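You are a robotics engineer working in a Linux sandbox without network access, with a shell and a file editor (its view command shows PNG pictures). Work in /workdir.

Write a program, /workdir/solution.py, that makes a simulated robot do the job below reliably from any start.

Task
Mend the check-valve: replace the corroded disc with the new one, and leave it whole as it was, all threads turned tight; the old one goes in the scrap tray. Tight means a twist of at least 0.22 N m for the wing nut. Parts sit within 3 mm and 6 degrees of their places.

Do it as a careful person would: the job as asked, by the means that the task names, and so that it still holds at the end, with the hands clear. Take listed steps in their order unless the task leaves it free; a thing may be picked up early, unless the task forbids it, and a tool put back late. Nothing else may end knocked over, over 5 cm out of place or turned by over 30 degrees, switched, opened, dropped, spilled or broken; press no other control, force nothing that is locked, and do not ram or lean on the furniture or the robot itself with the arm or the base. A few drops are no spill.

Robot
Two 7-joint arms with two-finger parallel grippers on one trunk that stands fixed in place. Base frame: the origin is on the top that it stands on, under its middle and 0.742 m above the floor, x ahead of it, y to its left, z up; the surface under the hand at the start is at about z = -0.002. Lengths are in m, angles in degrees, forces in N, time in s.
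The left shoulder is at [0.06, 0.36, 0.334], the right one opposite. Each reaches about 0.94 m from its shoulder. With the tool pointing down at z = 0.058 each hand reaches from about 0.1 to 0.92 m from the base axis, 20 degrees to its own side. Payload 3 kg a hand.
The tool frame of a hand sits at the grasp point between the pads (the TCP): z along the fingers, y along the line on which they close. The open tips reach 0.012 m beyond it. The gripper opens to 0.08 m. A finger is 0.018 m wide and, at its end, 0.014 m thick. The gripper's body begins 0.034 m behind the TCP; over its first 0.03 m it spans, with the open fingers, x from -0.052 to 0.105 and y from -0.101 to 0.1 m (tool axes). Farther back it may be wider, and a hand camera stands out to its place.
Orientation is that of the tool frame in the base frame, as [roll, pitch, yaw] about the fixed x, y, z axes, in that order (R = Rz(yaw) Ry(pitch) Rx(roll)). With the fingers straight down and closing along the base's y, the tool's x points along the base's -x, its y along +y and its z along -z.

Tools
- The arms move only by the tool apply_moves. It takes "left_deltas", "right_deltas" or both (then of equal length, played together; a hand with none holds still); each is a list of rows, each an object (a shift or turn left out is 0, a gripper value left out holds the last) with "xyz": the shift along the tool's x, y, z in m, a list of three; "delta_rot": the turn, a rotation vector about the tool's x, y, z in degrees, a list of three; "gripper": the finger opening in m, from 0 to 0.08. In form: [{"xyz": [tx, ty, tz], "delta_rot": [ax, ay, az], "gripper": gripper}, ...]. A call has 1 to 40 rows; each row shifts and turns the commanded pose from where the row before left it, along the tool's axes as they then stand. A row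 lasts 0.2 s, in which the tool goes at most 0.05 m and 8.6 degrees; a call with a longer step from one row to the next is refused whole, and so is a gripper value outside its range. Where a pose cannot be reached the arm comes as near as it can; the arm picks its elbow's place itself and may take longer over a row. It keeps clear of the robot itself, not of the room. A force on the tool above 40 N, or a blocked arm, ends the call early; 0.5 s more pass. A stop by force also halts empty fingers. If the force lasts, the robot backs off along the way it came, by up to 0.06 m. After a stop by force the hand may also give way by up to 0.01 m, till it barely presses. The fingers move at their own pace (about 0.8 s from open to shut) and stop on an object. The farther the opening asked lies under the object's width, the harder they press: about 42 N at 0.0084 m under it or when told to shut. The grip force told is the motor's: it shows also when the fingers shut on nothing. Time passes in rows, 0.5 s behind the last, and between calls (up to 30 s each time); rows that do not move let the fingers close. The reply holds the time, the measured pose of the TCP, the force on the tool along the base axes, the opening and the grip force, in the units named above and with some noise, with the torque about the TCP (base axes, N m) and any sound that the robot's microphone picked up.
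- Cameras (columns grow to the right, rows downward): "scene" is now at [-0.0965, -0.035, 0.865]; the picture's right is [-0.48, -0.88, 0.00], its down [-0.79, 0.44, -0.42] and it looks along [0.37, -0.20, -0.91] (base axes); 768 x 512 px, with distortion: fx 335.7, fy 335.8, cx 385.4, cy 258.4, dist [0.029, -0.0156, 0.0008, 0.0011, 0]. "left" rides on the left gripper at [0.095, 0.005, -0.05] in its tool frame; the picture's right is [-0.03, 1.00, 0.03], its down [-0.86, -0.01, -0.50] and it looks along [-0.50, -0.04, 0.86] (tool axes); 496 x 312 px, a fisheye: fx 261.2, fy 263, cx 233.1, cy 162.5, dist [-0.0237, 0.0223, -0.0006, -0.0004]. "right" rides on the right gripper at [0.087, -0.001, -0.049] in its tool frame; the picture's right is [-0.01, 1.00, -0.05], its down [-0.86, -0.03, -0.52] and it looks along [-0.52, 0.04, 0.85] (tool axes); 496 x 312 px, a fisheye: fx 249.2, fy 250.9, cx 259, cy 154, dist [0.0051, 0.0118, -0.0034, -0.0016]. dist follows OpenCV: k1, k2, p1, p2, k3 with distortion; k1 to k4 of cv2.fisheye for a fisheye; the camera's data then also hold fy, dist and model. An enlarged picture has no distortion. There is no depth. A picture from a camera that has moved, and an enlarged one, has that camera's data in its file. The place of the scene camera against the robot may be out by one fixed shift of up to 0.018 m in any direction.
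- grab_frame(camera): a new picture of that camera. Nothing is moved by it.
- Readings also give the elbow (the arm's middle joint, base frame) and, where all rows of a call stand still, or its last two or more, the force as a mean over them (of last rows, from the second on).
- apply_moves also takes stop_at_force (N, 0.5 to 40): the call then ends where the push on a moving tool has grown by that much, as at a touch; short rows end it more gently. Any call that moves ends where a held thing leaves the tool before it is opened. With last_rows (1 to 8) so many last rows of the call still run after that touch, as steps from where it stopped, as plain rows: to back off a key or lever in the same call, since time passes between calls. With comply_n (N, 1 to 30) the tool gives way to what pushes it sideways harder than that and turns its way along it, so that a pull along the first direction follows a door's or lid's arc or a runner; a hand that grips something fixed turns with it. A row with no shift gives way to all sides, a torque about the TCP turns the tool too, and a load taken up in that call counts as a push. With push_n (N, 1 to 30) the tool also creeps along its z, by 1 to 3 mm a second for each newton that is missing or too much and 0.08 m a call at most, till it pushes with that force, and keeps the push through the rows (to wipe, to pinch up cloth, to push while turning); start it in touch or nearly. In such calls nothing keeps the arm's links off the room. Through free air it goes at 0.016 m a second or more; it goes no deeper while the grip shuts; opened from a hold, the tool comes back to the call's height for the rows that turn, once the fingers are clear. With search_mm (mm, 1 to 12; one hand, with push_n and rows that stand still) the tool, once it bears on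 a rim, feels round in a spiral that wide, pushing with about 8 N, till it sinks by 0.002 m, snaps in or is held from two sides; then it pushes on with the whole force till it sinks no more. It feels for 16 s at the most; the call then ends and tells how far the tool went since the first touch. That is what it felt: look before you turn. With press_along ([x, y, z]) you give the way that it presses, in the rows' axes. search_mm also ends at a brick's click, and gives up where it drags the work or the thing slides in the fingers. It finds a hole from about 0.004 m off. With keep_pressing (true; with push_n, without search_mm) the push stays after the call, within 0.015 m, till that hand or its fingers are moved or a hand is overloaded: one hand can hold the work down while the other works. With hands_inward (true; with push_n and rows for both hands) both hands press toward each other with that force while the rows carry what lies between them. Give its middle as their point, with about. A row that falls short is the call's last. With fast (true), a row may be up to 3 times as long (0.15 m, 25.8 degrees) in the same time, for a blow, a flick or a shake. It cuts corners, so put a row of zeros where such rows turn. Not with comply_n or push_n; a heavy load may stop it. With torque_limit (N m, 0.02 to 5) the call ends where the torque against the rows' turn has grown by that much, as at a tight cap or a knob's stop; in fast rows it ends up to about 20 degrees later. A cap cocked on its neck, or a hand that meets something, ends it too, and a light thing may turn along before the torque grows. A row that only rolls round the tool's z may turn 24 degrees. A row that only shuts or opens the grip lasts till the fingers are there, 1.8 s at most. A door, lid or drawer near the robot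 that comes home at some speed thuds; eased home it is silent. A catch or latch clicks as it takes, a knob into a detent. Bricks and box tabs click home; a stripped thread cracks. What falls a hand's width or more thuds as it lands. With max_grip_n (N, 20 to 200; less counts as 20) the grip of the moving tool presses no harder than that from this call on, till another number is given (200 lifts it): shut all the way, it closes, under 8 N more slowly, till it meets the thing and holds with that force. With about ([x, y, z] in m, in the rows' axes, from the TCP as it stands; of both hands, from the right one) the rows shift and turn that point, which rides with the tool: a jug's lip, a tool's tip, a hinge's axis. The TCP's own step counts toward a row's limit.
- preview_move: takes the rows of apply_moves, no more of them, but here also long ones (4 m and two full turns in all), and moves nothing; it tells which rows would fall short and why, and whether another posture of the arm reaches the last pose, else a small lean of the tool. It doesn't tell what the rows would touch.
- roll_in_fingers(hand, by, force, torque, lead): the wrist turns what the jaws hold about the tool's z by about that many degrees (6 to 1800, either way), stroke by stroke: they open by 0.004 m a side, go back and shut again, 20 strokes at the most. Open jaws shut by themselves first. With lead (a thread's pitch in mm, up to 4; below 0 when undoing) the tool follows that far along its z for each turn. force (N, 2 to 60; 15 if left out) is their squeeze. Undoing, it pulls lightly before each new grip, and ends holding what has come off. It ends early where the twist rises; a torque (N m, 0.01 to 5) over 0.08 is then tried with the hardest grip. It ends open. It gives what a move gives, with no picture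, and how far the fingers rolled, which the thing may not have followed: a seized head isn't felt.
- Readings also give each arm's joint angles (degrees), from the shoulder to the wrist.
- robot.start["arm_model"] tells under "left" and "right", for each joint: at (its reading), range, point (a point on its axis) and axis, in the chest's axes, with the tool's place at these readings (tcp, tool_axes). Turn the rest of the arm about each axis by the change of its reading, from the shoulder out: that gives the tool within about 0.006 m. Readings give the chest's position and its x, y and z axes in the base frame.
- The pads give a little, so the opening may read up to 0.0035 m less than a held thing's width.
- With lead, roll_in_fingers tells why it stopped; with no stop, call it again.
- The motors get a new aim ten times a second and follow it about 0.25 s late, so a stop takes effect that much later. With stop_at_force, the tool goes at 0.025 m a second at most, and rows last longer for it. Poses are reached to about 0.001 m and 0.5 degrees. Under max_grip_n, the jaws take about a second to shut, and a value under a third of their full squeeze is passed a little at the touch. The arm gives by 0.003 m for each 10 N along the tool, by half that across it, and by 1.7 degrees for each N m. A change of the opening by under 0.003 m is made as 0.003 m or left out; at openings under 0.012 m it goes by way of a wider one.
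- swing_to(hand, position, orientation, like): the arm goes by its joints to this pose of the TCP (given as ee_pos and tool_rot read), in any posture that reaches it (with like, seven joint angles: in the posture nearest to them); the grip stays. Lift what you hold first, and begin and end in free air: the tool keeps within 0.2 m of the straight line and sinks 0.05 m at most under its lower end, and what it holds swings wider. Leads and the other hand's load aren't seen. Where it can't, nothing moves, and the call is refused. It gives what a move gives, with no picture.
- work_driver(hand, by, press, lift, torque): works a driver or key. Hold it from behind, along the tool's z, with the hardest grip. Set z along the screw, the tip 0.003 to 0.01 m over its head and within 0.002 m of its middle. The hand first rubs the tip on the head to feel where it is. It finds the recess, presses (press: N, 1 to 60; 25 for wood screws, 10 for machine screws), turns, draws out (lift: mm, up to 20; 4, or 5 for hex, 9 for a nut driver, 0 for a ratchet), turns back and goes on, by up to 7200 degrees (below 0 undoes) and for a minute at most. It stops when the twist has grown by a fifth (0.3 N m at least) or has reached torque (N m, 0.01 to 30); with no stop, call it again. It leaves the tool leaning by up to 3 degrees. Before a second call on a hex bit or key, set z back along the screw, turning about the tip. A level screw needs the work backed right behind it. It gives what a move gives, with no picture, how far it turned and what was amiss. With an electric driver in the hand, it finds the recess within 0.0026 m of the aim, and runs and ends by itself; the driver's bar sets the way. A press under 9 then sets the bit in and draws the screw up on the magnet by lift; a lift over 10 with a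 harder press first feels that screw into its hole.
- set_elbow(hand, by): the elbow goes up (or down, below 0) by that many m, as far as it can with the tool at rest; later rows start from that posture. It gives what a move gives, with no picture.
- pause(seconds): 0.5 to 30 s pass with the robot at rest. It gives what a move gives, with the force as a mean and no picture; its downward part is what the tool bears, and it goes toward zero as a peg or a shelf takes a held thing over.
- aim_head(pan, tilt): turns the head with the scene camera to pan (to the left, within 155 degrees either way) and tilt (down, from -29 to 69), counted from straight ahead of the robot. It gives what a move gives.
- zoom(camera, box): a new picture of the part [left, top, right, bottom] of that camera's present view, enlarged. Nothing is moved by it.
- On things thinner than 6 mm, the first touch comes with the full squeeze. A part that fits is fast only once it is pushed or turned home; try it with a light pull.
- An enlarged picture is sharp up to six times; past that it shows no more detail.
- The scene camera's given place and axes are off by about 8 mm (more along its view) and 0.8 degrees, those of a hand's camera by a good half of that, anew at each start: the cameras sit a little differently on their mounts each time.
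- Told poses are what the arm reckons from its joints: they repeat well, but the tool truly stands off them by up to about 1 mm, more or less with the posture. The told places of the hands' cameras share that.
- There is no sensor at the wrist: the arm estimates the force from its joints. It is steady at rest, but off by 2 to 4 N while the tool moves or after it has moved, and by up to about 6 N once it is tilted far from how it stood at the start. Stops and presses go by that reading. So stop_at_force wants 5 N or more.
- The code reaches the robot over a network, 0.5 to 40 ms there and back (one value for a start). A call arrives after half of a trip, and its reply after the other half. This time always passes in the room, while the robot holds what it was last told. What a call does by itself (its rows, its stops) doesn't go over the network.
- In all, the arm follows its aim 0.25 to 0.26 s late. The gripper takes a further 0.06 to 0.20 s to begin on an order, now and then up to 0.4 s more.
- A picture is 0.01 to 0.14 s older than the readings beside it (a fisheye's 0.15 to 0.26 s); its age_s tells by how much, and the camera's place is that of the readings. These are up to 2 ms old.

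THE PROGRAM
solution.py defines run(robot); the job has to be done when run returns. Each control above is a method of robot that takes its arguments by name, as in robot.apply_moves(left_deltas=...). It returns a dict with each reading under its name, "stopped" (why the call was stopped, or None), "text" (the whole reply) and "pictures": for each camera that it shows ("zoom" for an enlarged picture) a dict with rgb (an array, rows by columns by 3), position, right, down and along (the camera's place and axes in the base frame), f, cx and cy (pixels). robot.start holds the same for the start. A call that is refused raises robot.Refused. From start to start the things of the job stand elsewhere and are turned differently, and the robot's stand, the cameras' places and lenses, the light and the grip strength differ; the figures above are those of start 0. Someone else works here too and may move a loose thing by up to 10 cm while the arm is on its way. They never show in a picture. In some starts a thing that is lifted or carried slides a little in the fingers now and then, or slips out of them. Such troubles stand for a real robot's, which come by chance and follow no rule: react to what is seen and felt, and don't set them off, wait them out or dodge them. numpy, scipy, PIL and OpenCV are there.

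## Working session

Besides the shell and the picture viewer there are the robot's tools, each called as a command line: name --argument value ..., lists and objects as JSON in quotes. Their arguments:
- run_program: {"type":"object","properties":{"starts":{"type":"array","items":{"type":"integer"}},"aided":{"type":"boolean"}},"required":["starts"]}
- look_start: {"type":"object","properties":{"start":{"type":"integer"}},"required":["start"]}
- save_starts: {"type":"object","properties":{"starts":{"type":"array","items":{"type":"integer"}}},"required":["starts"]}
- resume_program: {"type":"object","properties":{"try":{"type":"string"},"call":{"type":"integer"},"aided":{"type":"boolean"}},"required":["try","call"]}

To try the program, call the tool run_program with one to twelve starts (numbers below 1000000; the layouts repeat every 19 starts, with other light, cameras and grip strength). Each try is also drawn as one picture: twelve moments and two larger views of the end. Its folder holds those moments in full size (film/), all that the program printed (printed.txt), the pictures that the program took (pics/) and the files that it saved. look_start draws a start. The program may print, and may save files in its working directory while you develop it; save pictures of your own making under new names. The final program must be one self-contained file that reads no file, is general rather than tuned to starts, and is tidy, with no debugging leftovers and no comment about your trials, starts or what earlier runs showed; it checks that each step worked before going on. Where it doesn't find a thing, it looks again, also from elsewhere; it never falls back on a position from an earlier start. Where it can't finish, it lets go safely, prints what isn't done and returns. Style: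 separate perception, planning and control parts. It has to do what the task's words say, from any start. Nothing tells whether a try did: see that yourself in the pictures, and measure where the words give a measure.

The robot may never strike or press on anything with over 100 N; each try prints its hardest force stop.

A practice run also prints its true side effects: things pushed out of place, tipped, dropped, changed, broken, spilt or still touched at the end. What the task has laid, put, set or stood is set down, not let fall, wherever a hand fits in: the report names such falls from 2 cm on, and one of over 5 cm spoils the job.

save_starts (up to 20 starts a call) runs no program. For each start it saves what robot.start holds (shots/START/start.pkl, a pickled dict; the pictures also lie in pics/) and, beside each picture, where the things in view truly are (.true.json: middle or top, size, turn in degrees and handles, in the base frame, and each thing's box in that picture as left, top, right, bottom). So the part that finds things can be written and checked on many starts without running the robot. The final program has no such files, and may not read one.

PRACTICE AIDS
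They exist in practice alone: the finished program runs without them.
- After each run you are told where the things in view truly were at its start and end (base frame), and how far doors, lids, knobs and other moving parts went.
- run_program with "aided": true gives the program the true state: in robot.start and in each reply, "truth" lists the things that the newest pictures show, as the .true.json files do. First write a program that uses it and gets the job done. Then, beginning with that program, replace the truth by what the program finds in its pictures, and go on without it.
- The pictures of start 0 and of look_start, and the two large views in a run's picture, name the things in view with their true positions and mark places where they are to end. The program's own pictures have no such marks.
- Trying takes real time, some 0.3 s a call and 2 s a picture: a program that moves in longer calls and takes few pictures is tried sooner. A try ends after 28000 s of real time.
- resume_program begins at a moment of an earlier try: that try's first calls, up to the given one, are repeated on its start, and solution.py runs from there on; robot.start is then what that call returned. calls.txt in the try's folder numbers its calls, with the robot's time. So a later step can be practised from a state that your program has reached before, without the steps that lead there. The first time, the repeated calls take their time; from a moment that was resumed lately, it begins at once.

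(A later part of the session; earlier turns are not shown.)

```bash
cd /workdir && cat src/c_vision.py src/d_finding.py
```

```text
from b_models import *
# ---------------------------------------------------------------------------
# Perception: pictures, and shapes fitted to their edges
# ---------------------------------------------------------------------------

CONTRAST_AXES = np.array([[0.33, 0.33, 0.33], [1, -1, 0], [0.35, 0.35, -0.7]], np.float32)


def told_pose(picture):
    axes = np.stack([picture["right"], picture["down"], picture["along"]], 1)
    return Pose(picture["position"], Rotation.from_matrix(axes).as_matrix())


class Camera:
    """A camera's lens, its seat on the tool, and how far it truly stands off its told pose."""

    def __init__(self, picture, tool=Pose()):
        self.mount = tool.inverse() @ told_pose(picture)
        self.error = Pose()
        self.calibrated, self.bench_tone = False, None
        self.f, self.centre = picture["f"], np.array([picture["cx"], picture["cy"]])
        self.fisheye = picture.get("model") == "fisheye"
        self.size = np.array(picture["rgb"].shape[1::-1])

    def box_round(self, point, radius, tool=Pose()):
        """The part of the camera's view that holds a ball round the point."""
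        v = (tool @ self.mount @ self.error).inverse()(point)
        off_axis = min(np.arctan2(np.hypot(v[0], v[1]), v[2]), 1.2)
        middle = self.centre + self.f * unit(v[:2]) * (off_axis if self.fisheye else np.tan(off_axis))
        half = np.clip(self.f * np.arctan(radius / np.linalg.norm(v)), 42, 195)
        middle = np.clip(middle, 10, self.size - 10)
        return [int(c) for c in (*np.maximum(middle - half, 0), *np.minimum(middle + half, self.size))]


def gradients(rgb, blur):
    channels = np.log(cv2.GaussianBlur(rgb.astype(np.float32), (0, 0), blur) + 15) @ CONTRAST_AXES.T
    return cv2.Sobel(channels, -1, 1, 0) / 8, cv2.Sobel(channels, -1, 0, 1) / 8


def edge_strength(gx, gy, nx, ny):
    """How much more the colour changes across an edge with this normal than along it."""
    across, along = gx * nx + gy * ny, gx * ny - gy * nx
    return np.maximum(np.linalg.norm(across, axis=-1) - 1.5 * np.linalg.norm(along, axis=-1), 0)


def belief(strength, half=0.025):
    return strength ** 2 / (strength ** 2 + half ** 2)


class View:
    """An enlarged (undistorted) picture; the hand's own fingers stand in its way."""

    def __init__(self, picture, camera, own_fingers=()):
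        self.rgb, self.camera, self.fingers = np.ascontiguousarray(picture["rgb"]), camera, list(own_fingers)
        self.told = told_pose(picture)
        self.f, self.centre = picture["f"], np.array([picture["cx"], picture["cy"]])
        self.size = np.array(self.rgb.shape[1::-1])
        self.gradients = gradients(self.rgb, 1.1)

    @property
    def pose(self):
        return self.told @ self.camera.error

    def project(self, points):
        v = self.pose.inverse()(points)
        return v[..., :2] / np.maximum(v[..., 2:], 1e-3) * self.f + self.centre

    def ray(self, pixels):
        v = (np.asarray(pixels, float) - self.centre) / self.f
        return unit(np.concatenate([v, np.ones_like(v[..., :1])], -1) @ self.pose.R.T)

    def on_level(self, pixels, z):
        ray = self.ray(pixels)
        return self.pose.p + ray * (z - self.pose.p[2]) / np.minimum(ray[..., 2:], -0.05)

    def pixel_size(self, points):
        return np.maximum(self.pose.inverse()(points)[..., 2], 0.02) / self.f

    def shows(self, points, others=()):
        pixels = self.project(points)
        shown = np.all((pixels > 3) & (pixels < self.size - 4), axis=1)
        for other in (*self.fingers, *others):
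            shown &= ~other.hides(points, self.pose.p)
        return shown

    def sample(self, image, points):
        pixels = np.clip(self.project(points).round(), 0, self.size - 1).astype(int)
        return image[pixels[..., 1], pixels[..., 0]]

    def silhouette(self, things):
        mask = np.zeros(self.rgb.shape[:2], np.uint8)
        for thing in things:
            for solid in thing.shape.solids:
                pixels = np.clip(self.project(thing.placed(solid)), -9999, 9999).round().astype(np.int32)
                cv2.fillConvexPoly(mask, cv2.convexHull(pixels), 1)
        return mask > 0

    def finger_mask(self):
        return grown(self.silhouette(self.fingers), 0.03 * self.f)

    def colours(self):
        """Masks of the colours that tell the things apart, judged against the green of the bench."""
        red, green, blue = cv2.split(np.log(cv2.GaussianBlur(self.rgb.astype(np.float32), (0, 0), 1.2) + 4))
        tones = np.dstack([red - green, green - blue, green])
        if self.camera.bench_tone is None:
            ahead = block(np.arange(0.1, 0.5, 0.01), np.arange(-0.45, 0.45, 0.01), [0])
            samples = self.sample(tones, ahead[self.shows(ahead)])
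            self.camera.bench_tone = np.median(samples[samples[:, 0] <= np.median(samples[:, 0])], axis=0)
        redder, yellower, brighter = np.moveaxis(tones - self.camera.bench_tone, 2, 0)
        below_orange = (yellower < 0.85 * redder - 0.3) | (redder > 1)
        return {"red": below_orange & (redder > 0.4),
                "brass": ~below_orange & (redder > 0) & (yellower > 0.1) & (redder + yellower > 0.35),
                "yellow": ~below_orange & (redder > 0.2) & (yellower > 0.45),
                "green": redder < -0.1,
                "white": (redder - yellower > 0.12) & (redder < 0.45) & (brighter > 0.1),
                "bench": (np.abs(redder) < 0.12) & (np.abs(redder - yellower) < 0.16) & (np.abs(brighter) < 0.9)}


class Edges:
    """A thing's visible edge points, each matched to the nearest clear edge of a picture."""

    def __init__(self, view, thing, others, reach):
        seen, _ = thing.shape.edges_seen_from(thing.local(view.pose.p))
        shown = view.shows(thing.placed(thing.shape.points[seen]), others)
        seen = seen[shown]
        self.view, self.points = view, thing.shape.points[seen]
        self.planes, self.weights, self.support, self.extent = np.zeros((0, 3)), np.zeros(0), 0.0, 0.0
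        if len(seen) == 0:
            return
        points = thing.placed(self.points)
        pixels, size = view.project(points), view.pixel_size(points)
        along = view.project(points + 0.1 * MM * thing.shape.tangents[seen] @ thing.pose.R.T) - pixels
        lengths = np.linalg.norm(along, axis=1) * size / (0.1 * MM)
        across = unit(along)[:, ::-1] * [1, -1]
        width = np.maximum(reach / size, 1.0)
        count = int(np.clip(2.5 * np.median(width), 3, 40))
        steps = np.arange(-count, count + 1)
        probes = (pixels[:, None] + across[:, None] * steps[:, None]).astype(np.float32)
        gx, gy = (cv2.remap(g, probes, None, cv2.INTER_LINEAR) for g in view.gradients)
        strength = edge_strength(gx, gy, across[:, None, :1], across[:, None, 1:])
        before, here, after = strength[:, :-2], strength[:, 1:-1], strength[:, 2:]
        peaks = belief(here) * ((here > before) & (here >= after))
        merit = peaks * np.exp(-0.5 * (steps[1:-1] / width[:, None]) ** 2)
        best = np.arange(len(seen)), merit.argmax(1)
        fine = 0.5 * (before - after)[best] / np.minimum((before + after - 2 * here)[best], -1e-9)
        found = pixels + across * (steps[1:-1][best[1]] + np.clip(fine, -0.5, 0.5))[:, None]
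        self.planes = unit(np.c_[across * view.f, np.sum(across * (view.centre - found), 1)])
        self.weights = peaks[best] * lengths
        self.support = float(merit[best] @ lengths)
        self.extent = float(max(lengths.sum(), 0.25 * len(shown)))


def support(views, thing, others=(), reach=0.5 * MM):
    """The share of the thing's edges that the pictures bear out."""
    edges = [Edges(view, thing, others, reach) for view in views]
    return sum(e.support for e in edges) / (sum(e.extent for e in edges) + 1e-9)


def adjust(thing, edges, freedom, reach, axes=np.eye(3)):
    """Moves the thing a step towards the matched edges.

    freedom holds the spreads of its shift (m) and turn (degrees) in the given axes and,
    optionally, of its size and of the shift and turn of the camera, which is corrected in place.
    """
    spread = np.zeros(13)
    spread[:len(freedom)] = freedom
    rows, misses = [], []
    for e in edges:
        eye, points = e.view.pose, thing.placed(e.points)
        normals, arms, rays = e.planes @ eye.R.T, points - thing.pose.p, points - eye.p
        misses.append(np.sum(normals * rays, 1))
        rows.append(np.c_[normals @ axes, np.radians(np.cross(arms, normals)) @ axes, np.sum(normals * arms, 1),
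                          -e.planes, -np.radians(np.cross(rays, normals)) @ eye.R])
    rows, misses = np.vstack(rows) * spread, np.concatenate(misses)
    trust, step = np.concatenate([e.weights for e in edges]) / MM ** 2, np.zeros(13)
    for _ in range(6):
        weights = trust / (1 + ((misses + rows @ step) / (0.6 * reach)) ** 2)
        step = -np.linalg.solve(rows.T @ (rows * weights[:, None]) + np.eye(13), rows.T @ (weights * misses))
    step *= spread
    camera = edges[0].view.camera
    camera.error = camera.error @ Pose(step[7:10]) @ turn(step[10:])
    pose = thing.pose.shifted(axes @ step[:3]).turned(axes @ step[3:6])
    return Thing(thing.shape, pose, thing.size * (1 + step[6]))


def fit(views, thing, others, freedom, reach=2 * MM, axes=np.eye(3)):
    """The thing drawn onto the pictures' edges from about reach away."""
    for r in np.geomspace(reach, 0.4 * MM, 7):
        thing = adjust(thing, [Edges(view, thing, others, r) for view in views], freedom, r, axes)
    return thing


def best_fit(views, guesses, others, freedom, reach=2 * MM, axes=np.eye(3)):
    """The best of the fits that start from the guesses, and its support."""
    fits = [fit(views, guess, others, freedom, reach, axes) for guess in guesses]
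    return max(((f, support(views, f, others)) for f in fits), key=lambda pair: pair[1], default=(None, 0.0))


def sweep(view, guesses, colour, others, span, keep):
    """Slides each guess level over the picture, up to span away; gives the best placed ones first."""
    middle = guesses[0].middle
    cell = max(guesses[0].radius / 45, 0.55 * MM, float(view.pixel_size(middle)))
    shrink = float(view.pixel_size(middle)) / cell
    gx, gy = gradients(cv2.resize(view.rgb, None, fx=shrink, fy=shrink, interpolation=cv2.INTER_AREA), 0.7)
    maps = [belief(edge_strength(gx, gy, np.cos(a), np.sin(a)), 0.04) for a in np.arange(12) * np.pi / 12]
    maps = [cv2.GaussianBlur(cv2.dilate(m.astype(np.float32), np.ones((2, 2))), (0, 0), 1.0) for m in maps]
    maps.append(cv2.resize(view.colours[colour].astype(np.float32), maps[0].shape[::-1],
                           interpolation=cv2.INTER_AREA))
    pad = int(span / cell) + 1
    windows = np.lib.stride_tricks.sliding_window_view(
        np.pad(maps, ((0, 0), (pad, pad + 1), (pad, pad + 1))), (2 * pad + 1, 2 * pad + 1), axis=(1, 2))
    ranked = []
    for guess in guesses:
        seen, _ = guess.shape.edges_seen_from(guess.local(view.pose.p))
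        seen = seen[::len(seen) // 150 + 1]
        shown = seen[view.shows(guess.placed(guess.shape.points[seen]), others)]
        if len(shown) < 0.25 * len(seen):
            continue
        points = guess.placed(guess.shape.points[shown])
        pixels = view.project(points)
        along = view.project(points + 0.1 * MM * guess.shape.tangents[shown] @ guess.pose.R.T) - pixels
        normal = np.round(np.arctan2(-along[:, 0], along[:, 1]) * 12 / np.pi).astype(int) % 12
        columns, rows = (pixels * shrink).astype(int).T
        lengths = np.linalg.norm(along, axis=1)
        merit = np.tensordot(lengths / lengths.sum(), windows[normal, rows, columns], 1)
        merit += 0.4 * windows[-1, rows, columns].mean(0)
        shift = (np.array(np.unravel_index(merit.argmax(), merit.shape))[::-1] - pad) / shrink
        place = view.on_level(view.project(guess.middle) + shift, guess.middle[2])
        ranked.append((merit.max(), guess.at(guess.pose.shifted(place - guess.middle))))
    return [guess for _, guess in sorted(ranked, key=lambda pair: -pair[0])[:keep]]


def grown(mask, pixels):
    """The mask widened, or narrowed where pixels is below zero."""
    disk = cv2.getStructuringElement(cv2.MORPH_ELLIPSE, (2 * int(abs(pixels)) + 1,) * 2)
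    return (cv2.dilate if pixels > 0 else cv2.erode)(mask.astype(np.uint8), disk) > 0


def patches(view, mask, z, least, most):
    """Connected patches of the mask with an area (m^2, at height z) in the range: (mask, middle), largest first."""
    count, labels, stats, centres = cv2.connectedComponentsWithStats(mask.astype(np.uint8))
    middles = view.on_level(centres, z)
    areas = stats[:, cv2.CC_STAT_AREA] * view.pixel_size(middles) ** 2
    return [(labels == i, middles[i]) for i in np.argsort(-areas) if i > 0 and least < areas[i] < most]
from c_vision import *
# ---------------------------------------------------------------------------
# Perception: finding the things of the job
# ---------------------------------------------------------------------------

FAIR_SUPPORT, GOOD_SUPPORT = 0.35, 0.48
VALVE_SUPPORT = 0.42
ON_THE_LEVEL = [5 * MM, 5 * MM, 0, 0, 0, 6]
ANY_WAY = [5 * MM, 5 * MM, 5 * MM, 3, 3, 6]


def surrounded(view, mask, colour):
    """The share of the patch's surroundings that has the colour."""
    around = grown(mask, 14) & ~grown(mask, 5)
    return np.count_nonzero(view.colours[colour] & around) / max(np.count_nonzero(around), 1)


def coloured(view, thing, colour, others):
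    """The share of the thing's outline that is filled with the colour, where nothing stands before it."""
    nearer = [t for t in others if 0.02 < view.pixel_size(t.middle) * view.f < view.pixel_size(thing.middle) * view.f]
    shown = view.silhouette([thing]) & ~view.silhouette(nearer + view.fingers)
    return np.count_nonzero(view.colours[colour] & shown) / max(np.count_nonzero(shown), 1)


def valve_places(view):
    """Where the picture shows something large and red on the bench, the likeliest place first."""
    red = grown(grown(view.colours["red"], 2), -2)
    ranked = [(surrounded(view, mask, "bench"), middle) for mask, middle in patches(view, red, 0.05, 0.005, 0.05)]
    return [middle * [1, 1, 0] for share, middle in sorted(ranked, key=lambda pair: -pair[0]) if share > 0.15]


def match_valve(view, shape, place, yaws, size=1.0):
    """The valve as this one picture shows it near the place, or None."""
    guesses = sweep(view, [Thing(shape, standing(place, yaw), size) for yaw in yaws], "red", [], 0.045, 3)
    valve, share = best_fit([view], guesses, [], ANY_WAY, 4 * MM)
    return valve if share > VALVE_SUPPORT else None


def calibrate(views, valve, size_spread):
    """Fits the valve and the camera's error together; None where too few pictures bear the result out."""
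    yaws = valve.pose.yaw + np.array([-4, 0, 4])
    matches = [(view, match_valve(view, valve.shape, valve.pose.p, yaws, valve.size)) for view in views]
    edges = [Edges(view, match, [], 0.6 * MM) for view, match in matches if match]
    if len(edges) < 4:
        return None
    freedom = [0.01, 0.01, 0.01, 0, 0, 2, size_spread] + [6 * MM] * 3 + [0.6] * 3
    for reach in np.geomspace(20 * MM, 0.5 * MM, 6):
        valve = adjust(valve, edges, freedom, reach)
    views = [e.view for e in edges]
    valve, camera = fit(views, valve, [], freedom, 0.8 * MM), views[0].camera
    camera.calibrated = support(views, valve) > VALVE_SUPPORT
    if not camera.calibrated:
        camera.error = Pose()
    return valve if camera.calibrated else None


def find_leaflet(views, valve):
    """The card that stands behind the valve, from the straight line along which its white meets the bench."""
    place, borders = valve.pose.p, []
    for view in views:
        border = grown(grown(view.colours["white"], -1), 3) & grown(grown(view.colours["bench"], -4), 6)
        borders.append(view.on_level(np.argwhere(border & ~view.finger_mask)[:, ::-1], place[2]) - place)
    points = np.unique((np.vstack(borders) / (4 * MM)).round(), axis=0) * 4 * MM
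    points = points[np.linalg.norm(points, axis=1) < 0.45]
    feet = []
    for yaw, distance in itertools.product(range(-40, 41), np.arange(0.06, 0.3, 4 * MM)):
        across, along, _ = (points @ turn(yaw * Z).R).T
        marks = np.unique(along[np.abs(across - distance) < 4 * MM].round(2))
        marks = max(np.split(marks, np.flatnonzero(np.diff(marks) > 0.1) + 1), key=len)
        feet.append((marks, yaw, distance))
    marks, yaw, distance = max(feet, key=lambda foot: len(foot[0]))
    if len(marks) < 12:
        return None
    pose = standing(place, yaw) @ Pose([distance, (marks[0] + marks[-1]) / 2, 0])
    return Thing(leaflet_shape(max(np.ptp(marks), 2 * LEAFLET_WIDTH - np.ptp(marks))), pose)


def find_tray(views, world):
    """The yellow tray, whose length and width vary, or None."""
    table, others = world.table, world.things(world.tray)
    shapes = [tray_shape(length * MM, width * MM) for length in (141, 150, 159) for width in (112, 120, 128)]
    for colour, view in itertools.product(("yellow", "brass"), views):
        for mask, middle in patches(view, grown(grown(view.colours[colour], 3), -3), table, 0.003, 0.04):
            if surrounded(view, mask, "bench") > 0.1:
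                trays = [Thing(shape, standing(middle, yaw)) for shape in shapes for yaw in range(0, 180, 5)]
                trays = sweep(view, trays, "brass", others, 0.06, 6)
                tray, share = best_fit(views, trays, others, ON_THE_LEVEL, 4 * MM)
                if share > FAIR_SUPPORT and coloured(view, tray, "brass", others) > 0.6:
                    return tray
    return None


def enough_support(match, part):
    """Less is asked of the corroded disc, which is as green as the bench, and of a part in the shadow of its seat."""
    in_seat = np.linalg.norm(match.middle - part.at(part.seat).middle) < 2 * MM
    return FAIR_SUPPORT if in_seat or part.kind is OLD_DISC else GOOD_SUPPORT


def match_part(view, part, others, span):
    """The part, resting as it is believed to, within span of where it is believed to be, and its support."""
    yaws = [0] if part.shape is DISC and part.upright else range(-20, 21, 10)
    guesses = sweep(view, [part.at(part.pose.turned(yaw * Z)) for yaw in yaws], part.kind.colour, others, span, 2)
    return best_fit([view], [part] + guesses, others, ON_THE_LEVEL)


def match_on_stud(views, nut, others):
    """The nut at whatever height and turn it has on its stud, and its support."""
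    guesses = [nut.at(nut.seat @ standing(rise * MM * Z, yaw))
               for rise in np.arange(0, THREAD_LENGTH + 2, 1.5) for yaw in range(0, 180, 10)]
    guesses.sort(key=lambda guess: -support(views[-1:], guess, others, 1 * MM))
    return best_fit(views, guesses[:4], others, [0.1 * MM, 0.1 * MM, 3 * MM, 0, 0, 6], 1.5 * MM)


def match_held(view, part, tool, others):
    """The part as it sits between the pads, where it can only slide, swivel and spin, and its support."""
    spins = [0] if part.shape is DISC else range(-30, 31, 6)
    guesses = [part.at(tool @ Pose(slide * MM * Z) @ turn(swivel * Y) @ tool.inverse() @ part.pose @ turn(spin * Z))
               for slide in (-2, 0, 2, 4, 6) for swivel in (-10, 0, 10) for spin in spins]
    guesses.sort(key=lambda guess: -support([view], guess, others, 1 * MM))
    return best_fit([view], [part] + guesses[:4], others, [2 * MM, 0.5 * MM, 2 * MM, 0, 5, 5], 1.5 * MM, tool.R)


def match_anyhow(views, part, place, others):
    """The part at any tilt and turn with its bulk near the place, and its support."""
    turns = [turn(bearing * Z) @ turn(tilt * Y) @ turn(spin * Z) for tilt in range(0, 181, 18)
             for bearing in np.arange(0, 360, 360 / int(1 + 20 * np.sin(np.radians(tilt))))
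             for spin in ([0] if part.shape is DISC else np.arange(0, 180, 22.5))]
    bulk = part.shape.points.mean(0) * part.size
    tumbled = [part.at(pose.shifted(place - pose(bulk))) for pose in turns]
    guesses = []
    for view in views:
        for guess in sweep(view, tumbled, part.kind.colour, others, 0.6 * part.radius, 6):
            ray = unit(guess.middle - view.pose.p) * part.radius
            along = [guess.at(guess.pose.shifted(share * ray)) for share in np.linspace(-0.7, 0.7, 15)]
            guesses.append(max(along, key=lambda thing: support(views, thing, others, 0.07 * part.radius)))
    guesses = [fit(views, guess, others, ANY_WAY, 0.12 * part.radius) for guess in guesses]
    return best_fit(views, guesses + [part.at(part.seat)], others, ANY_WAY)


def landings(part, world):
    """Where a part last known over the valve or the tray would come down; there its colour may not give it away."""
    drops = [part.middle - fall * Z for fall in np.arange(0, part.middle[2] - world.table, 4 * MM)]
    under = [thing for thing in world.things(part) if thing in (world.valve, world.tray) or thing.shape is BONNET]
    return [place for place in drops if any(thing.comes_near(place[None], 12 * MM) for thing in under)][:1]


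def vacant(view, place, radius, others):
    """Whether the picture shows nothing unknown that stands out from the bench within radius of the place."""
    cells = place + np.vstack([ring(r, 0) for r in np.arange(5 * MM, radius, 4 * MM)])
    covered = view.finger_mask | grown(view.silhouette([t for t in others if t.radius < 0.2]), 8)
    cells = cells[view.shows(cells) & ~view.sample(covered, cells)]
    striking = grown(view.colours["brass"] | view.colours["red"], -3)
    return np.count_nonzero(view.sample(striking, cells)) <= 0.02 * len(cells)


def sightings(views, part, world):
    """Places at which wide pictures agree on something unknown of the part's colour, the likeliest first."""
    step, colour, others = 4 * MM, part.kind.colour, world.things(part)
    offsets = np.arange(-0.35, 0.35, step)
    grid = np.stack(np.meshgrid(offsets, offsets, np.arange(step, 0.13, step)), -1) + [*part.pose.p[:2], world.table]
    solid = sum(view.sample(view.colours[colour], grid).astype(int) for view in views) >= 2
    points = grid[solid]
    votes = np.zeros(len(points))
    for view in views:
        alike = [thing for thing in others if thing.radius > 0.2 or coloured(view, thing, colour, []) > 0.3]
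        explained = grown(view.silhouette(alike), 5) | view.finger_mask
        telling = view.shows(points, others) & ~view.sample(explained, points)
        votes += telling * np.where(view.sample(grown(view.colours[colour], 2), points), 1, -len(views))
    solid[solid] = votes >= 2
    labels, _ = ndimage.label(solid, np.ones((3, 3, 3)))
    ranked = []
    for label, count in enumerate(np.bincount(labels.ravel())):
        oddness = abs(np.log(count * step ** 3 / (2.5 * part.shape.volume)))
        if oddness < 2.2:
            place = grid[labels == label].mean(0)
            oddness += 10 * (flat_distance(place, part.pose.p) + place[2]) + world.valve.comes_near(place[None], 0.015)
            ranked.append((oddness, place))
    return [place for _, place in sorted(ranked, key=lambda pair: pair[0])]


class BenchMap:
    """Which cells round the valve are bare, and how high unknown things on the others may stand."""
    CELL, CELLS, LOW, TALL = 0.01, 141, 0.07, 0.3

    def __init__(self, views, world):
        self.corner = world.valve.pose.p - self.CELL * (self.CELLS // 2) * (X + Y)
        self.cells = self.corner + self.CELL * block(range(self.CELLS), range(self.CELLS), [0])
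        bare, low, known = np.zeros((3, len(self.cells)), bool)
        for view in views:
            shown = view.shows(self.cells) & ~view.sample(view.finger_mask, self.cells)
            covered = view.sample(grown(view.silhouette(world.things()), 3), self.cells)
            bare |= shown & ~covered & view.sample(grown(view.colours["bench"], -1), self.cells)
            low |= shown & ~covered & ~view.sample(grown(grown(view.colours["white"], 20), -20), self.cells)
        for thing in world.things():
            known |= thing.distance(self.cells) < 0.035
        square = (self.CELLS, self.CELLS)
        free = grown(grown((bare | known).reshape(square), 1), -1)
        tall = grown(grown(~free & ~low.reshape(square), -3), 4)
        self.heights = self.corner[2] + np.where(tall, self.TALL, np.where(free, 0, self.LOW))
        self.room = self.CELL * cv2.distanceTransform(free.astype(np.uint8), cv2.DIST_L2, 5).ravel()

    def take(self, spot):
        """Notes that something stands at the spot."""
        self.room = np.minimum(self.room, np.linalg.norm(self.cells - spot, axis=1) - 0.03)

    def clearance(self, points):
        rows, columns = np.clip(((points - self.corner)[:, :2] / self.CELL).round(), 0, self.CELLS - 1).astype(int).T
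        return np.min(points[:, 2] - self.heights[rows, columns])
```

```bash
cd /workdir && ls dev runs | head -150 && cat dev/build.py dev/state.py dev/log.sh dev/calls.py dev/ed.py; cat dev/suffix.py 2>/dev/null
```

```text
dev:
ba.py
base.py
body.pkl
build.py
calls.py
drop.py
ed.py
log.sh
mfit.py
mont.py
off13.npy
replay.py
show.py
slips.py
state.py
suffix.py
t1.py
t2.py
t3.py
t4.py
t5.py
t6.py
t7.py
tnone.py
tones.py
tplan.py
trand.py
tseq.py
tsight.py
vis.py

runs:
002_start1
003_start2
004_start0
006_start13
007_start13
008_start13
009_start13
010_start13
011_start13
012_start13
013_start0
013_start13
013_start4
014_start13
015_start4
016_start4
017_start4
018_start19
018_start20
018_start21
018_start22
018_start23
018_start24
018_start25
018_start26
018_start27
018_start28
019_start27
020_start29
020_start30
020_start31
020_start33
021_start0
021_start31
021_start33
022_start33
023_start0
023_start4
023_start7
023_start9
024_start9
025_start0
026_start0
027_start9
028_start9
029_start9
030_start9
031_start9
032_start9
033_start9
034_start39
034_start40
034_start41
034_start43
034_start44
034_start51
035_start41
036_start41
037_start42
037_start52
037_start53
037_start54
037_start55
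037_start56
"""python3 dev/build.py [final | key=value ...]"""
import sys,glob
def source():
    parts=[]
    for i,f in enumerate(sorted(glob.glob('/workdir/src/*.py'))):
        s=open(f).read()
        if i: s=s.split('\n',1)[1]
        parts.append(s.strip('\n'))
    return '\n\n\n'.join(parts)+'\n'
def dev(cfg):
    suf=open('/workdir/dev/suffix.py').read().replace('#CFG#',f'_CFG.update({cfg!r})')
    if cfg.get('extra'): suf=suf.replace('#EXTRA#',open(cfg['extra']).read())
    return source()+suf
if __name__=='__main__':
    a=sys.argv[1:]
    if a==['final']: s=source()
    else:
        cfg=dict(x.split('=',1) for x in a)
        if 'upto' in cfg: cfg['upto']=int(cfg['upto'])
        s=dev(cfg)
    compile(s,'solution.py','exec'); open('/workdir/solution.py','w').write(s); print(len(source().split('\n')),'lines')
"""state(run, stop) -> (module, job, views) after an offline replay"""
import sys,pickle,glob,io,contextlib,importlib.util
sys.path.insert(0,'/workdir/dev')
from build import dev
class Fake:
    class Refused(Exception): pass
open('/tmp/extra_state.py','w').write("_J=[];_V=[]\n_hook(Job,'__init__',lambda r,j,*a:_J.append(j))\n_hook(View,'__init__',lambda r,v,*a:_V.append(v))\n")
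def state(run,stop=None,**cfg):
    open('/tmp/sol_state.py','w').write(dev({'extra':'/tmp/extra_state.py','stop':stop,**cfg}))
    spec=importlib.util.spec_from_file_location('sol_state','/tmp/sol_state.py'); m=importlib.util.module_from_spec(spec); spec.loader.exec_module(m)
    with contextlib.redirect_stdout(io.StringIO()):
        m.run(Fake,pickle.load(open(glob.glob(f'/workdir/runs/{run}*')[0]+'/log.pkl','rb')),10**6,'/workdir/pics/rp')
    return m,m._J[0],m._V
#!/bin/bash
# dev/log.sh RUNPREFIX a b : debug lines of calls a..b
f=$(ls -d /workdir/runs/$1* | head -1); [ -f $f/debug.txt ] && f=$f/debug.txt || f=$f/printed.txt
awk -v a=$2 -v b=$3 '{ if (match($0,/\[[0-9]+\]/) && RSTART<6) n=substr($0,RSTART+1,RLENGTH-2)+0; if (n>=a && n<=b && $0 !~ /^ *$/) print }' $f | sed 's/array//g; s/the force on the tool changed.*/touch/; s/apply_moves //; s/ | assumed.* #/ #/; s/  */ /g' | cut -c1-${4:-200}
import sys,pickle,glob
L=pickle.load(open(glob.glob(f'/workdir/runs/{sys.argv[1]}*')[0]+'/log.pkl','rb'))
a,b=(int(sys.argv[2]),int(sys.argv[3])) if len(sys.argv)>3 else (0,len(L))
for i,(n,k,r) in list(enumerate(L))[a:b+1]:
    if n=='zoom' or 'clock' not in r: print(i,n,k); continue
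    h=k.get('hand') or ('right' if 'right_deltas' in k else 'left')
    print(i,n[:5],h[0],len(k.get(h+'_deltas',[])),{x:y for x,y in k.items() if 'deltas' not in x} or '',r['clock'],r[h+'_ee_pos'],r[h+'_tool_rot'],'J',[round(x) for x in r[h+'_joint angles']],'E',[round(x,2) for x in r[h+'_elbow']],'F',r[h+'_ft_force'],'T',r[h+'_torque'][2],'w',r[h+'_gripper_width'],r['stopped'] or '')
import glob
def sub(mod,old,new,n=1):
    p=glob.glob(f'/workdir/src/{mod}_*.py')[0] if len(mod)==1 else mod; s=open(p).read()
    assert s.count(old)>=1,(mod,old)
    assert n==0 or s.count(old)==n,(mod,old,s.count(old))
    open(p,'w').write(s.replace(old,new))
def between(mod,a,b,new):
    p=glob.glob(f'/workdir/src/{mod}_*.py')[0] if len(mod)==1 else mod; s=open(p).read()
    i=s.index(a); j=s.index(b,i+1) if b else len(s)
    open(p,'w').write(s[:i]+new+s[j:])


# ======== DEV ONLY ========
import pickle as _pk, traceback as _tb, time as _time, os as _os
np.set_printoptions(precision=1, suppress=True, linewidth=200)
_real_run = run
import io as _io, builtins as _bi
_OUT = _io.StringIO()
def print(*a): _bi.print(*a, file=_OUT)
_CFG = dict(stop=None, replay=None, upto=0)
#CFG#
class _Stop(BaseException): pass
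class _Rec:
    def __init__(s, robot, replay=None, upto=0):
        s._r = robot; s.Refused = robot.Refused; s.log = []; s.old = replay; s.upto = upto
        s.start = replay[0][2] if replay else robot.start
        s.log.append(('start', {}, s.start)); s.truth = {}; s.clock = 0; s.cut = None
    def __getattr__(s, name):
        def call(**k):
            n = len(s.log); cut = None
            if name == 'apply_moves' and s.cut:
                cut, s.cut = s.cut, None; key = [x for x in k if 'deltas' in x][0]; rows = k[key]
                d = np.cumsum([np.linalg.norm(x.get('xyz', [0])) for x in rows]); i = int(np.searchsorted(d, cut[0] * d[-1]))
                rows = rows[:i + 2]; rows[i]['gripper'] = cut[1]; k[key] = rows + [{}, {}, {'gripper': 0.}]
            if s.old and n <= s.upto:
                if n >= len(s.old) or s.old[n][0] != name: raise _Stop(f'replay diverged at {n}: {name} vs {s.old[n][0] if n < len(s.old) else None}')
                r = s.old[n][2]
            else:
                try: r = getattr(s._r, name)(**k)
                except s.Refused as e: r = {'refused': str(e)}
                if cut: r = dict(s._r.apply_moves(**{key: [{'gripper': 0.}]})); r['stopped'] = 'forced drop'
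            s.log.append((name, k, r))
            if 'refused' in r: print('   REFUSED', name, r['refused']); raise s.Refused(r['refused'])
            s.clock = r.get('clock', s.clock)
            if r.get('truth'): s.truth = r['truth']
            ex = [l for l in r.get('text', '').split('\n') if not l.startswith(('left_', 'right_', 'chest', 'head', 'clock', 'left joints', 'right joints'))]
            if name != 'zoom' and (r.get('stopped') or any('reach' in l or 'sound' in l or 'hear' in l or 'clear' in l for l in ex)): print(f'   [{n}] {name}', ' '.join(ex).replace('; the commanded pose', ';')[:200])
            return r
        return call
_R = None; _IMS = []; _MIS = []
def _err(name, t):
    T = _R.truth['things'] if isinstance(_R.truth, dict) and _R.truth else _R.truth
    c = [x for x in T if name in x['name'] and 'centre' in x]
    if not c or t is None: return ''
    x = min(c, key=lambda x: np.linalg.norm(np.array(x['centre']) - t.middle))
    return f"err {(t.middle - x['centre']) * 1e3} yaw {wrap(t.pose.yaw - x['yaw'], 180):.1f} tilt {t.pose.tilt:.1f}/{x['tilt']}"
def _over(v, things, others=(), text=''):
    im = np.ascontiguousarray((255 * (v.rgb[:, :, ::-1] / 255.) ** 0.7).astype(np.uint8))
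    for k, t in enumerate(things):
        if t is None: continue
        i, o = t.shape.edges_seen_from(t.local(v.pose.p)); P = t.placed(t.shape.points[i]); sh = v.shows(P, [x for x in others if x is not t])
        for x, y in v.project(P[sh]): cv2.circle(im, (int(round(x)), int(round(y))), 2, [(0, 255, 255), (255, 255, 0), (255, 0, 255), (0, 255, 0)][k % 4], -1)
    text = f'{len(_IMS)} [{len(_R.log) - 1}] {text}'
    cv2.putText(im, text, (3, 20), 0, .7, (0, 0, 0), 4); cv2.putText(im, text, (3, 20), 0, .7, (255, 255, 255), 2)
    _IMS.append(im); return f'#{len(_IMS) - 1}'
def _hook(owner, name, after=None, before=None):
    d = globals() if owner is None else None
    f = d.get(name) if d else getattr(owner, name, None)
    if f is None: return
    def g(*a, **k):
        if before: before(*a, **k)
        r = f(*a, **k)
        try:
            if after: after(r, *a, **k)
        except Exception as e: print('hook', name, repr(e))
        return r
    if d: d[name] = g
    else: setattr(owner, name, g)
def _p(*a): print(f'[{len(_R.log) - 1}] {_R.clock:.0f}s', *a)
def _d(t): return 'None' if t is None else f'{t.pose.p * 1e3} yaw {t.pose.yaw:.1f}'
_hook(None, 'match_part', lambda r, v, part, others, *a, **k: _p('match', part.name, _d(r[0]), f'sup {r[1]:.2f}', _err(part.name, r[0]), _over(v, [r[0]], others, f'{part.name} {r[1]:.2f}')))
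_hook(None, 'match_on_stud', lambda r, vs, part, others: _p('stud', f'h {(r[0].pose.p[2] - part.seat.p[2]) * 1e3:.2f} (was {part.over_seat * 1e3:.2f}) yaw {wrap(r[0].pose.yaw - part.seat.yaw, 180):.0f} dyaw {wrap(r[0].pose.yaw - part.pose.yaw, 180):.0f}', f'sup {r[1]:.2f}', _err(part.name, r[0]), _over(vs[-1], [r[0]], others, f'stud {r[1]:.2f}')))
def _held(r, v, part, tool, others, *a):
    if r[0] is None: return _p('held', part.name, 'none', _over(v, [], others, 'held'))
    g = part.grip; _p('held', part.name, 'shift', (r[0].pose(g) - part.pose(g)) @ tool.R * 1e3, 'turn', part.pose.R @ part.pose.rotvec_to(r[0].pose) @ tool.R, f'sup {r[1]:.2f}', _err(part.name, r[0]), '| assumed', _err(part.name, part), _over(v, [r[0]], others, f'held {r[1]:.2f}'))
_hook(None, 'match_held', _held)
_hook(None, 'calibrate', lambda r, vs, *a: _p('calib', _d(r), r and f'size {r.size:.4f}', 'cam', vs[0].camera.error.p * 1e3, Pose().rotvec_to(vs[0].camera.error), r and [f'{support([v], r):.2f}' + _over(v, [r]) for v in vs]))
_hook(None, 'find_leaflet', lambda r, v, *a: _p('leaflet', _d(r), r and r.shape.corners.max(0)[1] * 2, _err('valve leaflet', r), _over(v[0], [r])))
_hook(None, 'find_tray', lambda r, v, w: _p('tray', _d(r), r and r.shape.corners.max(0) * 2e3, _err('scrap tray', r), _over(v[-1], [r], w.things(w.tray))))
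_hook(None, 'vacant', lambda r, v, pl, rad, o: _p('bare', r, pl * 1e3, _over(v, [Thing(Shape([lathe((rad, 0), (rad, .001))], scale=1), Pose(pl))], (), f'bare {r}')))
_hook(Job, 'preview', lambda v, j, t, rad: rad > .5 and _p('tray seen', f'{support([v], j.world.tray, j.world.things(j.world.tray), 3 * MM):.2f}', _err('scrap tray', j.world.tray), _over(v, [j.world.tray])))
_hook(None, 'sightings', lambda r, vs, part, *a: _p('sightings', part.name, [x * 1e3 for x in r[:4]], [_over(v, [Thing(Shape([block(*[(-3, 3)] * 3)]), Pose(x)) for x in r[:4]], (), 'sight') for v in vs[:3]]))
_hook(None, 'match_anyhow', lambda r, vs, part, place, others: _p('anyhow', part.name, _d(r[0]), f'sup {r[1]:.2f}', _err(part.name, r[0]), [_over(v, [r[0]], others, f'any {r[1]:.2f}') for v in vs]))
_hook(Arm, 'lower', lambda r, a, g, *x, **k: _p(f'lowered, left {(a.pose.p[2] - g.p[2]) * 1e3:.1f}', 'F', a.reading('ft_force')))
_hook(Arm, 'feel_in', lambda r, a: _p('felt', (a.load.part.pose.p - a.load.part.seat.p) * 1e3, 'F', a.reading('ft_force'), _err(a.load.part.name, a.load.part)))
_hook(Arm, 'tug', lambda r, a: (r or a.load or a.pose.p[2] - a.aim.p[2] > -.003) and _p('tug', r, f'dz {(a.pose.p[2] - a.aim.p[2]) * 1e3:.1f}', 'F', a.reading('ft_force'), a.load and _err(a.load.part.name, a.load.part)))
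_hook(Job, 'stroke', lambda r, j, nut, way, *a, **k: _p('twist', way, round(j.arm.planner.reach.spin(j.arm.pose)), f'dz {(j.arm.pose.p[2] - j.arm.aim.p[2]) * 1e3:.1f} h {nut.over_seat * 1e3:.1f} w {j.arm.width * 1e3:.1f} F', j.arm.reading('ft_force'), 'T', j.arm.reading('torque')[2], _err('wing nut', nut)))
for _n in ('survey', 'take_off', 'put_aside', 'scrap', 'put_in', 'screw_on', 'tighten', 'free_hand'):
    _hook(Job, _n, before=lambda j, *a, _n=_n, **k: _p('==', _n, getattr(a[0], 'name', '') if a else '', j.arm.side))
def _mi(self, *a): Exception.__init__(self, *a); _p('MISHAP', *a); _MIS.append(f'[{len(_R.log) - 1}] {a[0]}'[:110])
Mishap.__init__ = _mi
def _map(r, m, views, w):
    H = m.heights - m.corner[2]; im = np.zeros(H.shape + (3,), np.uint8); im[H > .01] = 128; im[H > .1] = 255
    for t in w.things(): im.reshape(-1, 3)[t.distance(m.cells + [0, 0, .003]) < .002] = (0, 0, 255)
    _IMS.append(cv2.resize(im[::-1, ::-1], (496, 496), interpolation=cv2.INTER_NEAREST))
_hook(BenchMap, '__init__', _map)
def _stop(*a, **k): raise _Stop('asked')
if _CFG["stop"]: _hook(Job, _CFG["stop"], lambda *a, **k: (len(_R.log) > _R.upto or _R.upto > 9999) and _stop())
_arr = Arm.arrive
def _arrive(s, steps, opening=None, **o):
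    if _R.old and len(_R.log) <= _R.upto:
        s.move([steps[-1]], opening, **o)
        while len(_R.old[len(_R.log) - 1][1].get(s.side + '_deltas', [])) == 40 and np.any([r['xyz'] + r['delta_rot'] for r in _R.old[len(_R.log) - 1][1][s.side + '_deltas'][-2:]]): s.move([steps[-1]])
        if not s.pose.near(steps[-1], 1.5 * MM, 1): s.aim = s.pose
        if 'approached as far' in s.reply['text'] and not s.pose.near(steps[-1], 8 * MM, 4): raise Mishap('fell short')
    else: _arr(s, steps, opening, **o)
Arm.arrive = _arrive
#EXTRA#
def run(robot, replay=None, upto=0, out='.'):
    global _R
    if _CFG['replay']: replay = _pk.load(open(_CFG['replay'], 'rb')); upto = _CFG['upto']
    _R = _Rec(robot, replay, upto); t0 = _time.time(); c0 = _time.process_time()
    try: _real_run(_R)
    except _Stop as e: print('stop:', e)
    except Exception: print(_tb.format_exc()); _bi.print(_tb.format_exc()[-900:])
    for i, im in enumerate(_IMS): cv2.imwrite(f'{out}/ov{i:03d}.jpg', im)
    if out != '.': return _bi.print(_OUT.getvalue())
    _pk.dump(_R.log, open('log.pkl', 'wb')); open('debug.txt', 'w').write(_OUT.getvalue())
    _bi.print('\n'.join([m for m in _MIS if int(m[1:m.index(']')]) >= upto][:10] + [l[:150] for l in _OUT.getvalue().split('\n') if l.startswith(('Stopped', 'The valve', 'Not done', 'stop:'))]))
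    _bi.print(f'calls {len(_R.log)} clock {_R.clock:.0f} real {_time.time() - t0:.0f} cpu {_time.process_time() - c0:.0f}')
```

```bash
cd /workdir && dev/log.sh 037_start42 270 310 220; echo ------; dev/log.sh 037_start52 300 345 220
```

```text
 [271] stopped in row 7 (right hand): the torque grew by the amount asked; is now the measured one
[271] 671s twist 1 -56 dz 0.0 h 0.0 w 14.5 F [ 0.7 0.6 -0.1] T 0.14 err [-0. 0.2 0.7] yaw -28.4 tilt 0.0/0
[274] 674s stud h -0.93 (was 0.00) yaw 35 dyaw 28 sup 0.79 err [ 0.5 0.1 -0.2] yaw -0.6 tilt 0.0/0 #62
[274] 674s == tighten wing nut right
[279] 688s stud h 0.34 (was 1.03) yaw 75 dyaw 0 sup 0.84 err [ 0.1 -0.1 0.1] yaw -0.0 tilt 0.0/0 #63
[281] 699s twist 1 90 dz 0.6 h 0.0 w 14.5 F [ 5.7 -4.8 -0.9] T 0.22 err [ 0. -0.4 -0.3] yaw -25.1 tilt 0.0/0
 [283] stopped in row 21 (left hand): the torque grew by the amount asked; is now the measured one
[283] 712s twist 1 40 dz 0.0 h 0.0 w 14.5 F [-0.3 -1.9 0.9] T 0.02 err [ 0. -0.4 0.7] yaw -29.7 tilt 0.0/0
[286] 715s stud h -0.03 (was 0.00) yaw -26 dyaw 29 sup 0.82 err [ 0.2 -0.8 0.7] yaw -0.7 tilt 0.0/0 #64
[286] 715s == tighten wing nut left
[291] 731s stud h -0.59 (was -0.93) yaw 35 dyaw -0 sup 0.83 err [-0.3 0. 0.2] yaw -0.8 tilt 0.0/0 #65
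 [293] stopped in row 7 (right hand): the torque grew by the amount asked; is now the measured one
[293] 736s twist 1 -52 dz 0.0 h 0.0 w 15.2 F [ 1.7 -0.8 0.3] T 0.5 err [-0. 0.2 0.7] yaw -32.2 tilt 0.0/0
[296] 739s stud h -0.58 (was 0.00) yaw 35 dyaw 31 sup 0.79 err [0.5 0.1 0.2] yaw -0.8 tilt 0.0/0 #66
[296] 739s == tighten wing nut right
[296] 739s MISHAP neither hand has room or reach for the wing nut
[296] 739s == free_hand right
[297] 741s == tighten wing nut right
[299] 744s stud h -0.48 (was -0.58) yaw 35 dyaw -0 sup 0.81 err [0.3 0.3 0.3] yaw -1.1 tilt 0.0/0 #67
 [301] stopped in row 7 (right hand): the torque grew by the amount asked; is now the measured one
[301] 749s twist 1 -52 dz 0.0 h 0.0 w 15.2 F [-1.1 -1.6 3.9] T 0.24 err [-0. 0.2 0.7] yaw -31.1 tilt 0.0/0
[304] 752s stud h -0.74 (was 0.00) yaw 35 dyaw 31 sup 0.79 err [0.5 0.1 0. ] yaw 0.1 tilt 0.0/0 #68
[304] 752s == tighten wing nut right
[304] 752s MISHAP neither hand has room or reach for the wing nut
[304] 752s == free_hand right
[305] 754s == tighten wing nut right
[307] 756s stud h -0.64 (was -0.74) yaw 35 dyaw -0 sup 0.82 err [0.2 0.2 0.1] yaw -0.1 tilt 0.0/0 #69
 [309] stopped in row 7 (right hand): the torque grew by the amount asked; is now the measured one
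[309] 762s twist 1 -52 dz 0.0 h 0.0 w 15.2 F [ 0.5 -1.4 1.2] T 0.16 err [-0. 0.2 0.7] yaw -31.9 tilt 0.0/0
------
[300] 737s twist 1 90 dz 0.5 h 1.8 w 14.9 F [0.7 2.3 1.5] T 0.01 err [-0.1 0. -1.9] yaw -0.5 tilt 0.0/0
[302] 748s twist 1 90 dz 0.3 h 1.2 w 14.9 F [0.3 4.6 1.7] T -0.05 err [-0.1 0. -1.5] yaw -1.8 tilt 0.0/0
[304] 759s twist 1 90 dz 0.4 h 0.6 w 14.9 F [-0.5 3.9 1. ] T 0.04 err [-0.1 0. -1.2] yaw -1.6 tilt 0.0/0
[307] 762s stud h 1.11 (was 0.59) yaw 70 dyaw 1 sup 0.87 err [-0. 0.2 -0.6] yaw -0.5 tilt 0.0/0 #70
[307] 762s == tighten wing nut left
[310] 770s stud h 0.60 (was 1.11) yaw 70 dyaw 0 sup 0.89 err [-0. 0.2 -1.1] yaw -0.4 tilt 0.0/0 #71
[312] 779s twist 1 90 dz 0.8 h 0.0 w 14.9 F [-0.3 6.1 2.7] T 0.1 err [-0.1 0. -1.7] yaw -0.5 tilt 0.0/0
[314] 790s twist 1 89 dz 0.3 h 0.0 w 14.9 F [0.7 3.1 1.9] T 0.2 err [-0.1 0. -0.7] yaw -0.2 tilt 0.0/0
[316] 800s twist 1 89 dz 0.7 h 0.0 w 14.9 F [0.5 3.6 1.8] T -0.01 err [-0.1 0. -0.7] yaw -0.1 tilt 0.0/0
 [318] stopped in row 18 (left hand): the torque grew by the amount asked; is now the measured one
[318] 811s twist 1 18 dz 0.0 h 0.0 w 14.6 F [1.5 0.5 1.1] T 0.11 err [-0.1 0. -0.7] yaw -30.5 tilt 0.0/0
[321] 814s stud h -1.19 (was 0.00) yaw -9 dyaw 30 sup 0.88 err [-0.4 0.3 -0.9] yaw -0.3 tilt 0.0/0 #72
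[321] 814s == tighten wing nut left
[323] 819s stud h 0.83 (was 1.37) yaw 73 dyaw 0 sup 0.88 err [-0.3 0.1 -0.9] yaw -0.3 tilt 0.0/0 #73
[325] 828s twist 1 90 dz 0.9 h 0.2 w 14.0 F [-4.2 5.5 6.3] T 0.14 err [-0.4 -0.4 -1.5] yaw -23.2 tilt 0.0/0
 [326] stops so far: 1, the hardest at 40 N stopped in row 16 (left hand): the force on the tool passed its limit at 40 N (the readings are from after the stop); is now the measured one
[326] 833s MISHAP the left arm was stopped: stopped in row 16 (left hand): the force on the tool passed its limit at 40 N (the readings are from after the stop); the commanded pose is now the measured one
[326] 833s == free_hand left
[328] 836s == tighten wing nut left
[330] 840s stud h -1.20 (was -1.19) yaw -8 dyaw 0 sup 0.84 err [-0.3 0.1 -1.9] yaw -0.0 tilt 0.0/0 #74
 [332] stops so far: 1, the hardest at 40 N stopped in row 7 (left hand): the torque grew by the amount asked; is now the measured one
[332] 845s twist 1 19 dz 0.0 h 0.0 w 14.6 F [0.2 1.6 0. ] T 0.29 err [-0.1 0. -0.7] yaw -31.0 tilt 0.0/0
[335] 848s stud h -0.58 (was 0.00) yaw -9 dyaw 31 sup 0.88 err [-0.4 0.3 -1.3] yaw 0.1 tilt 0.0/0 #75
[335] 848s == tighten wing nut left
[335] 848s MISHAP neither hand has room or reach for the wing nut
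[335] 848s == free_hand left
[336] 850s == tighten wing nut left
[338] 853s stud h -0.71 (was -0.58) yaw -9 dyaw -0 sup 0.84 err [-0.3 0.1 -1.5] yaw -0.1 tilt 0.0/0 #76
 [340] stops so far: 1, the hardest at 40 N stopped in row 7 (left hand): the torque grew by the amount asked; is now the measured one
[340] 858s twist 1 20 dz 0.0 h 0.0 w 14.6 F [ 0.7 -0.2 1.9] T 0.22 err [-0.1 0. -0.7] yaw -30.6 tilt 0.0/0
[343] 860s stud h -0.88 (was 0.00) yaw -10 dyaw 31 sup 0.88 err [-0.3 0.2 -1.6] yaw 0.4 tilt 0.0/0 #77
[343] 860s == tighten wing nut left
[343] 860s MISHAP neither hand has room or reach for the wing nut
[343] 860s == free_hand left
[344] 863s == tighten wing nut left
```

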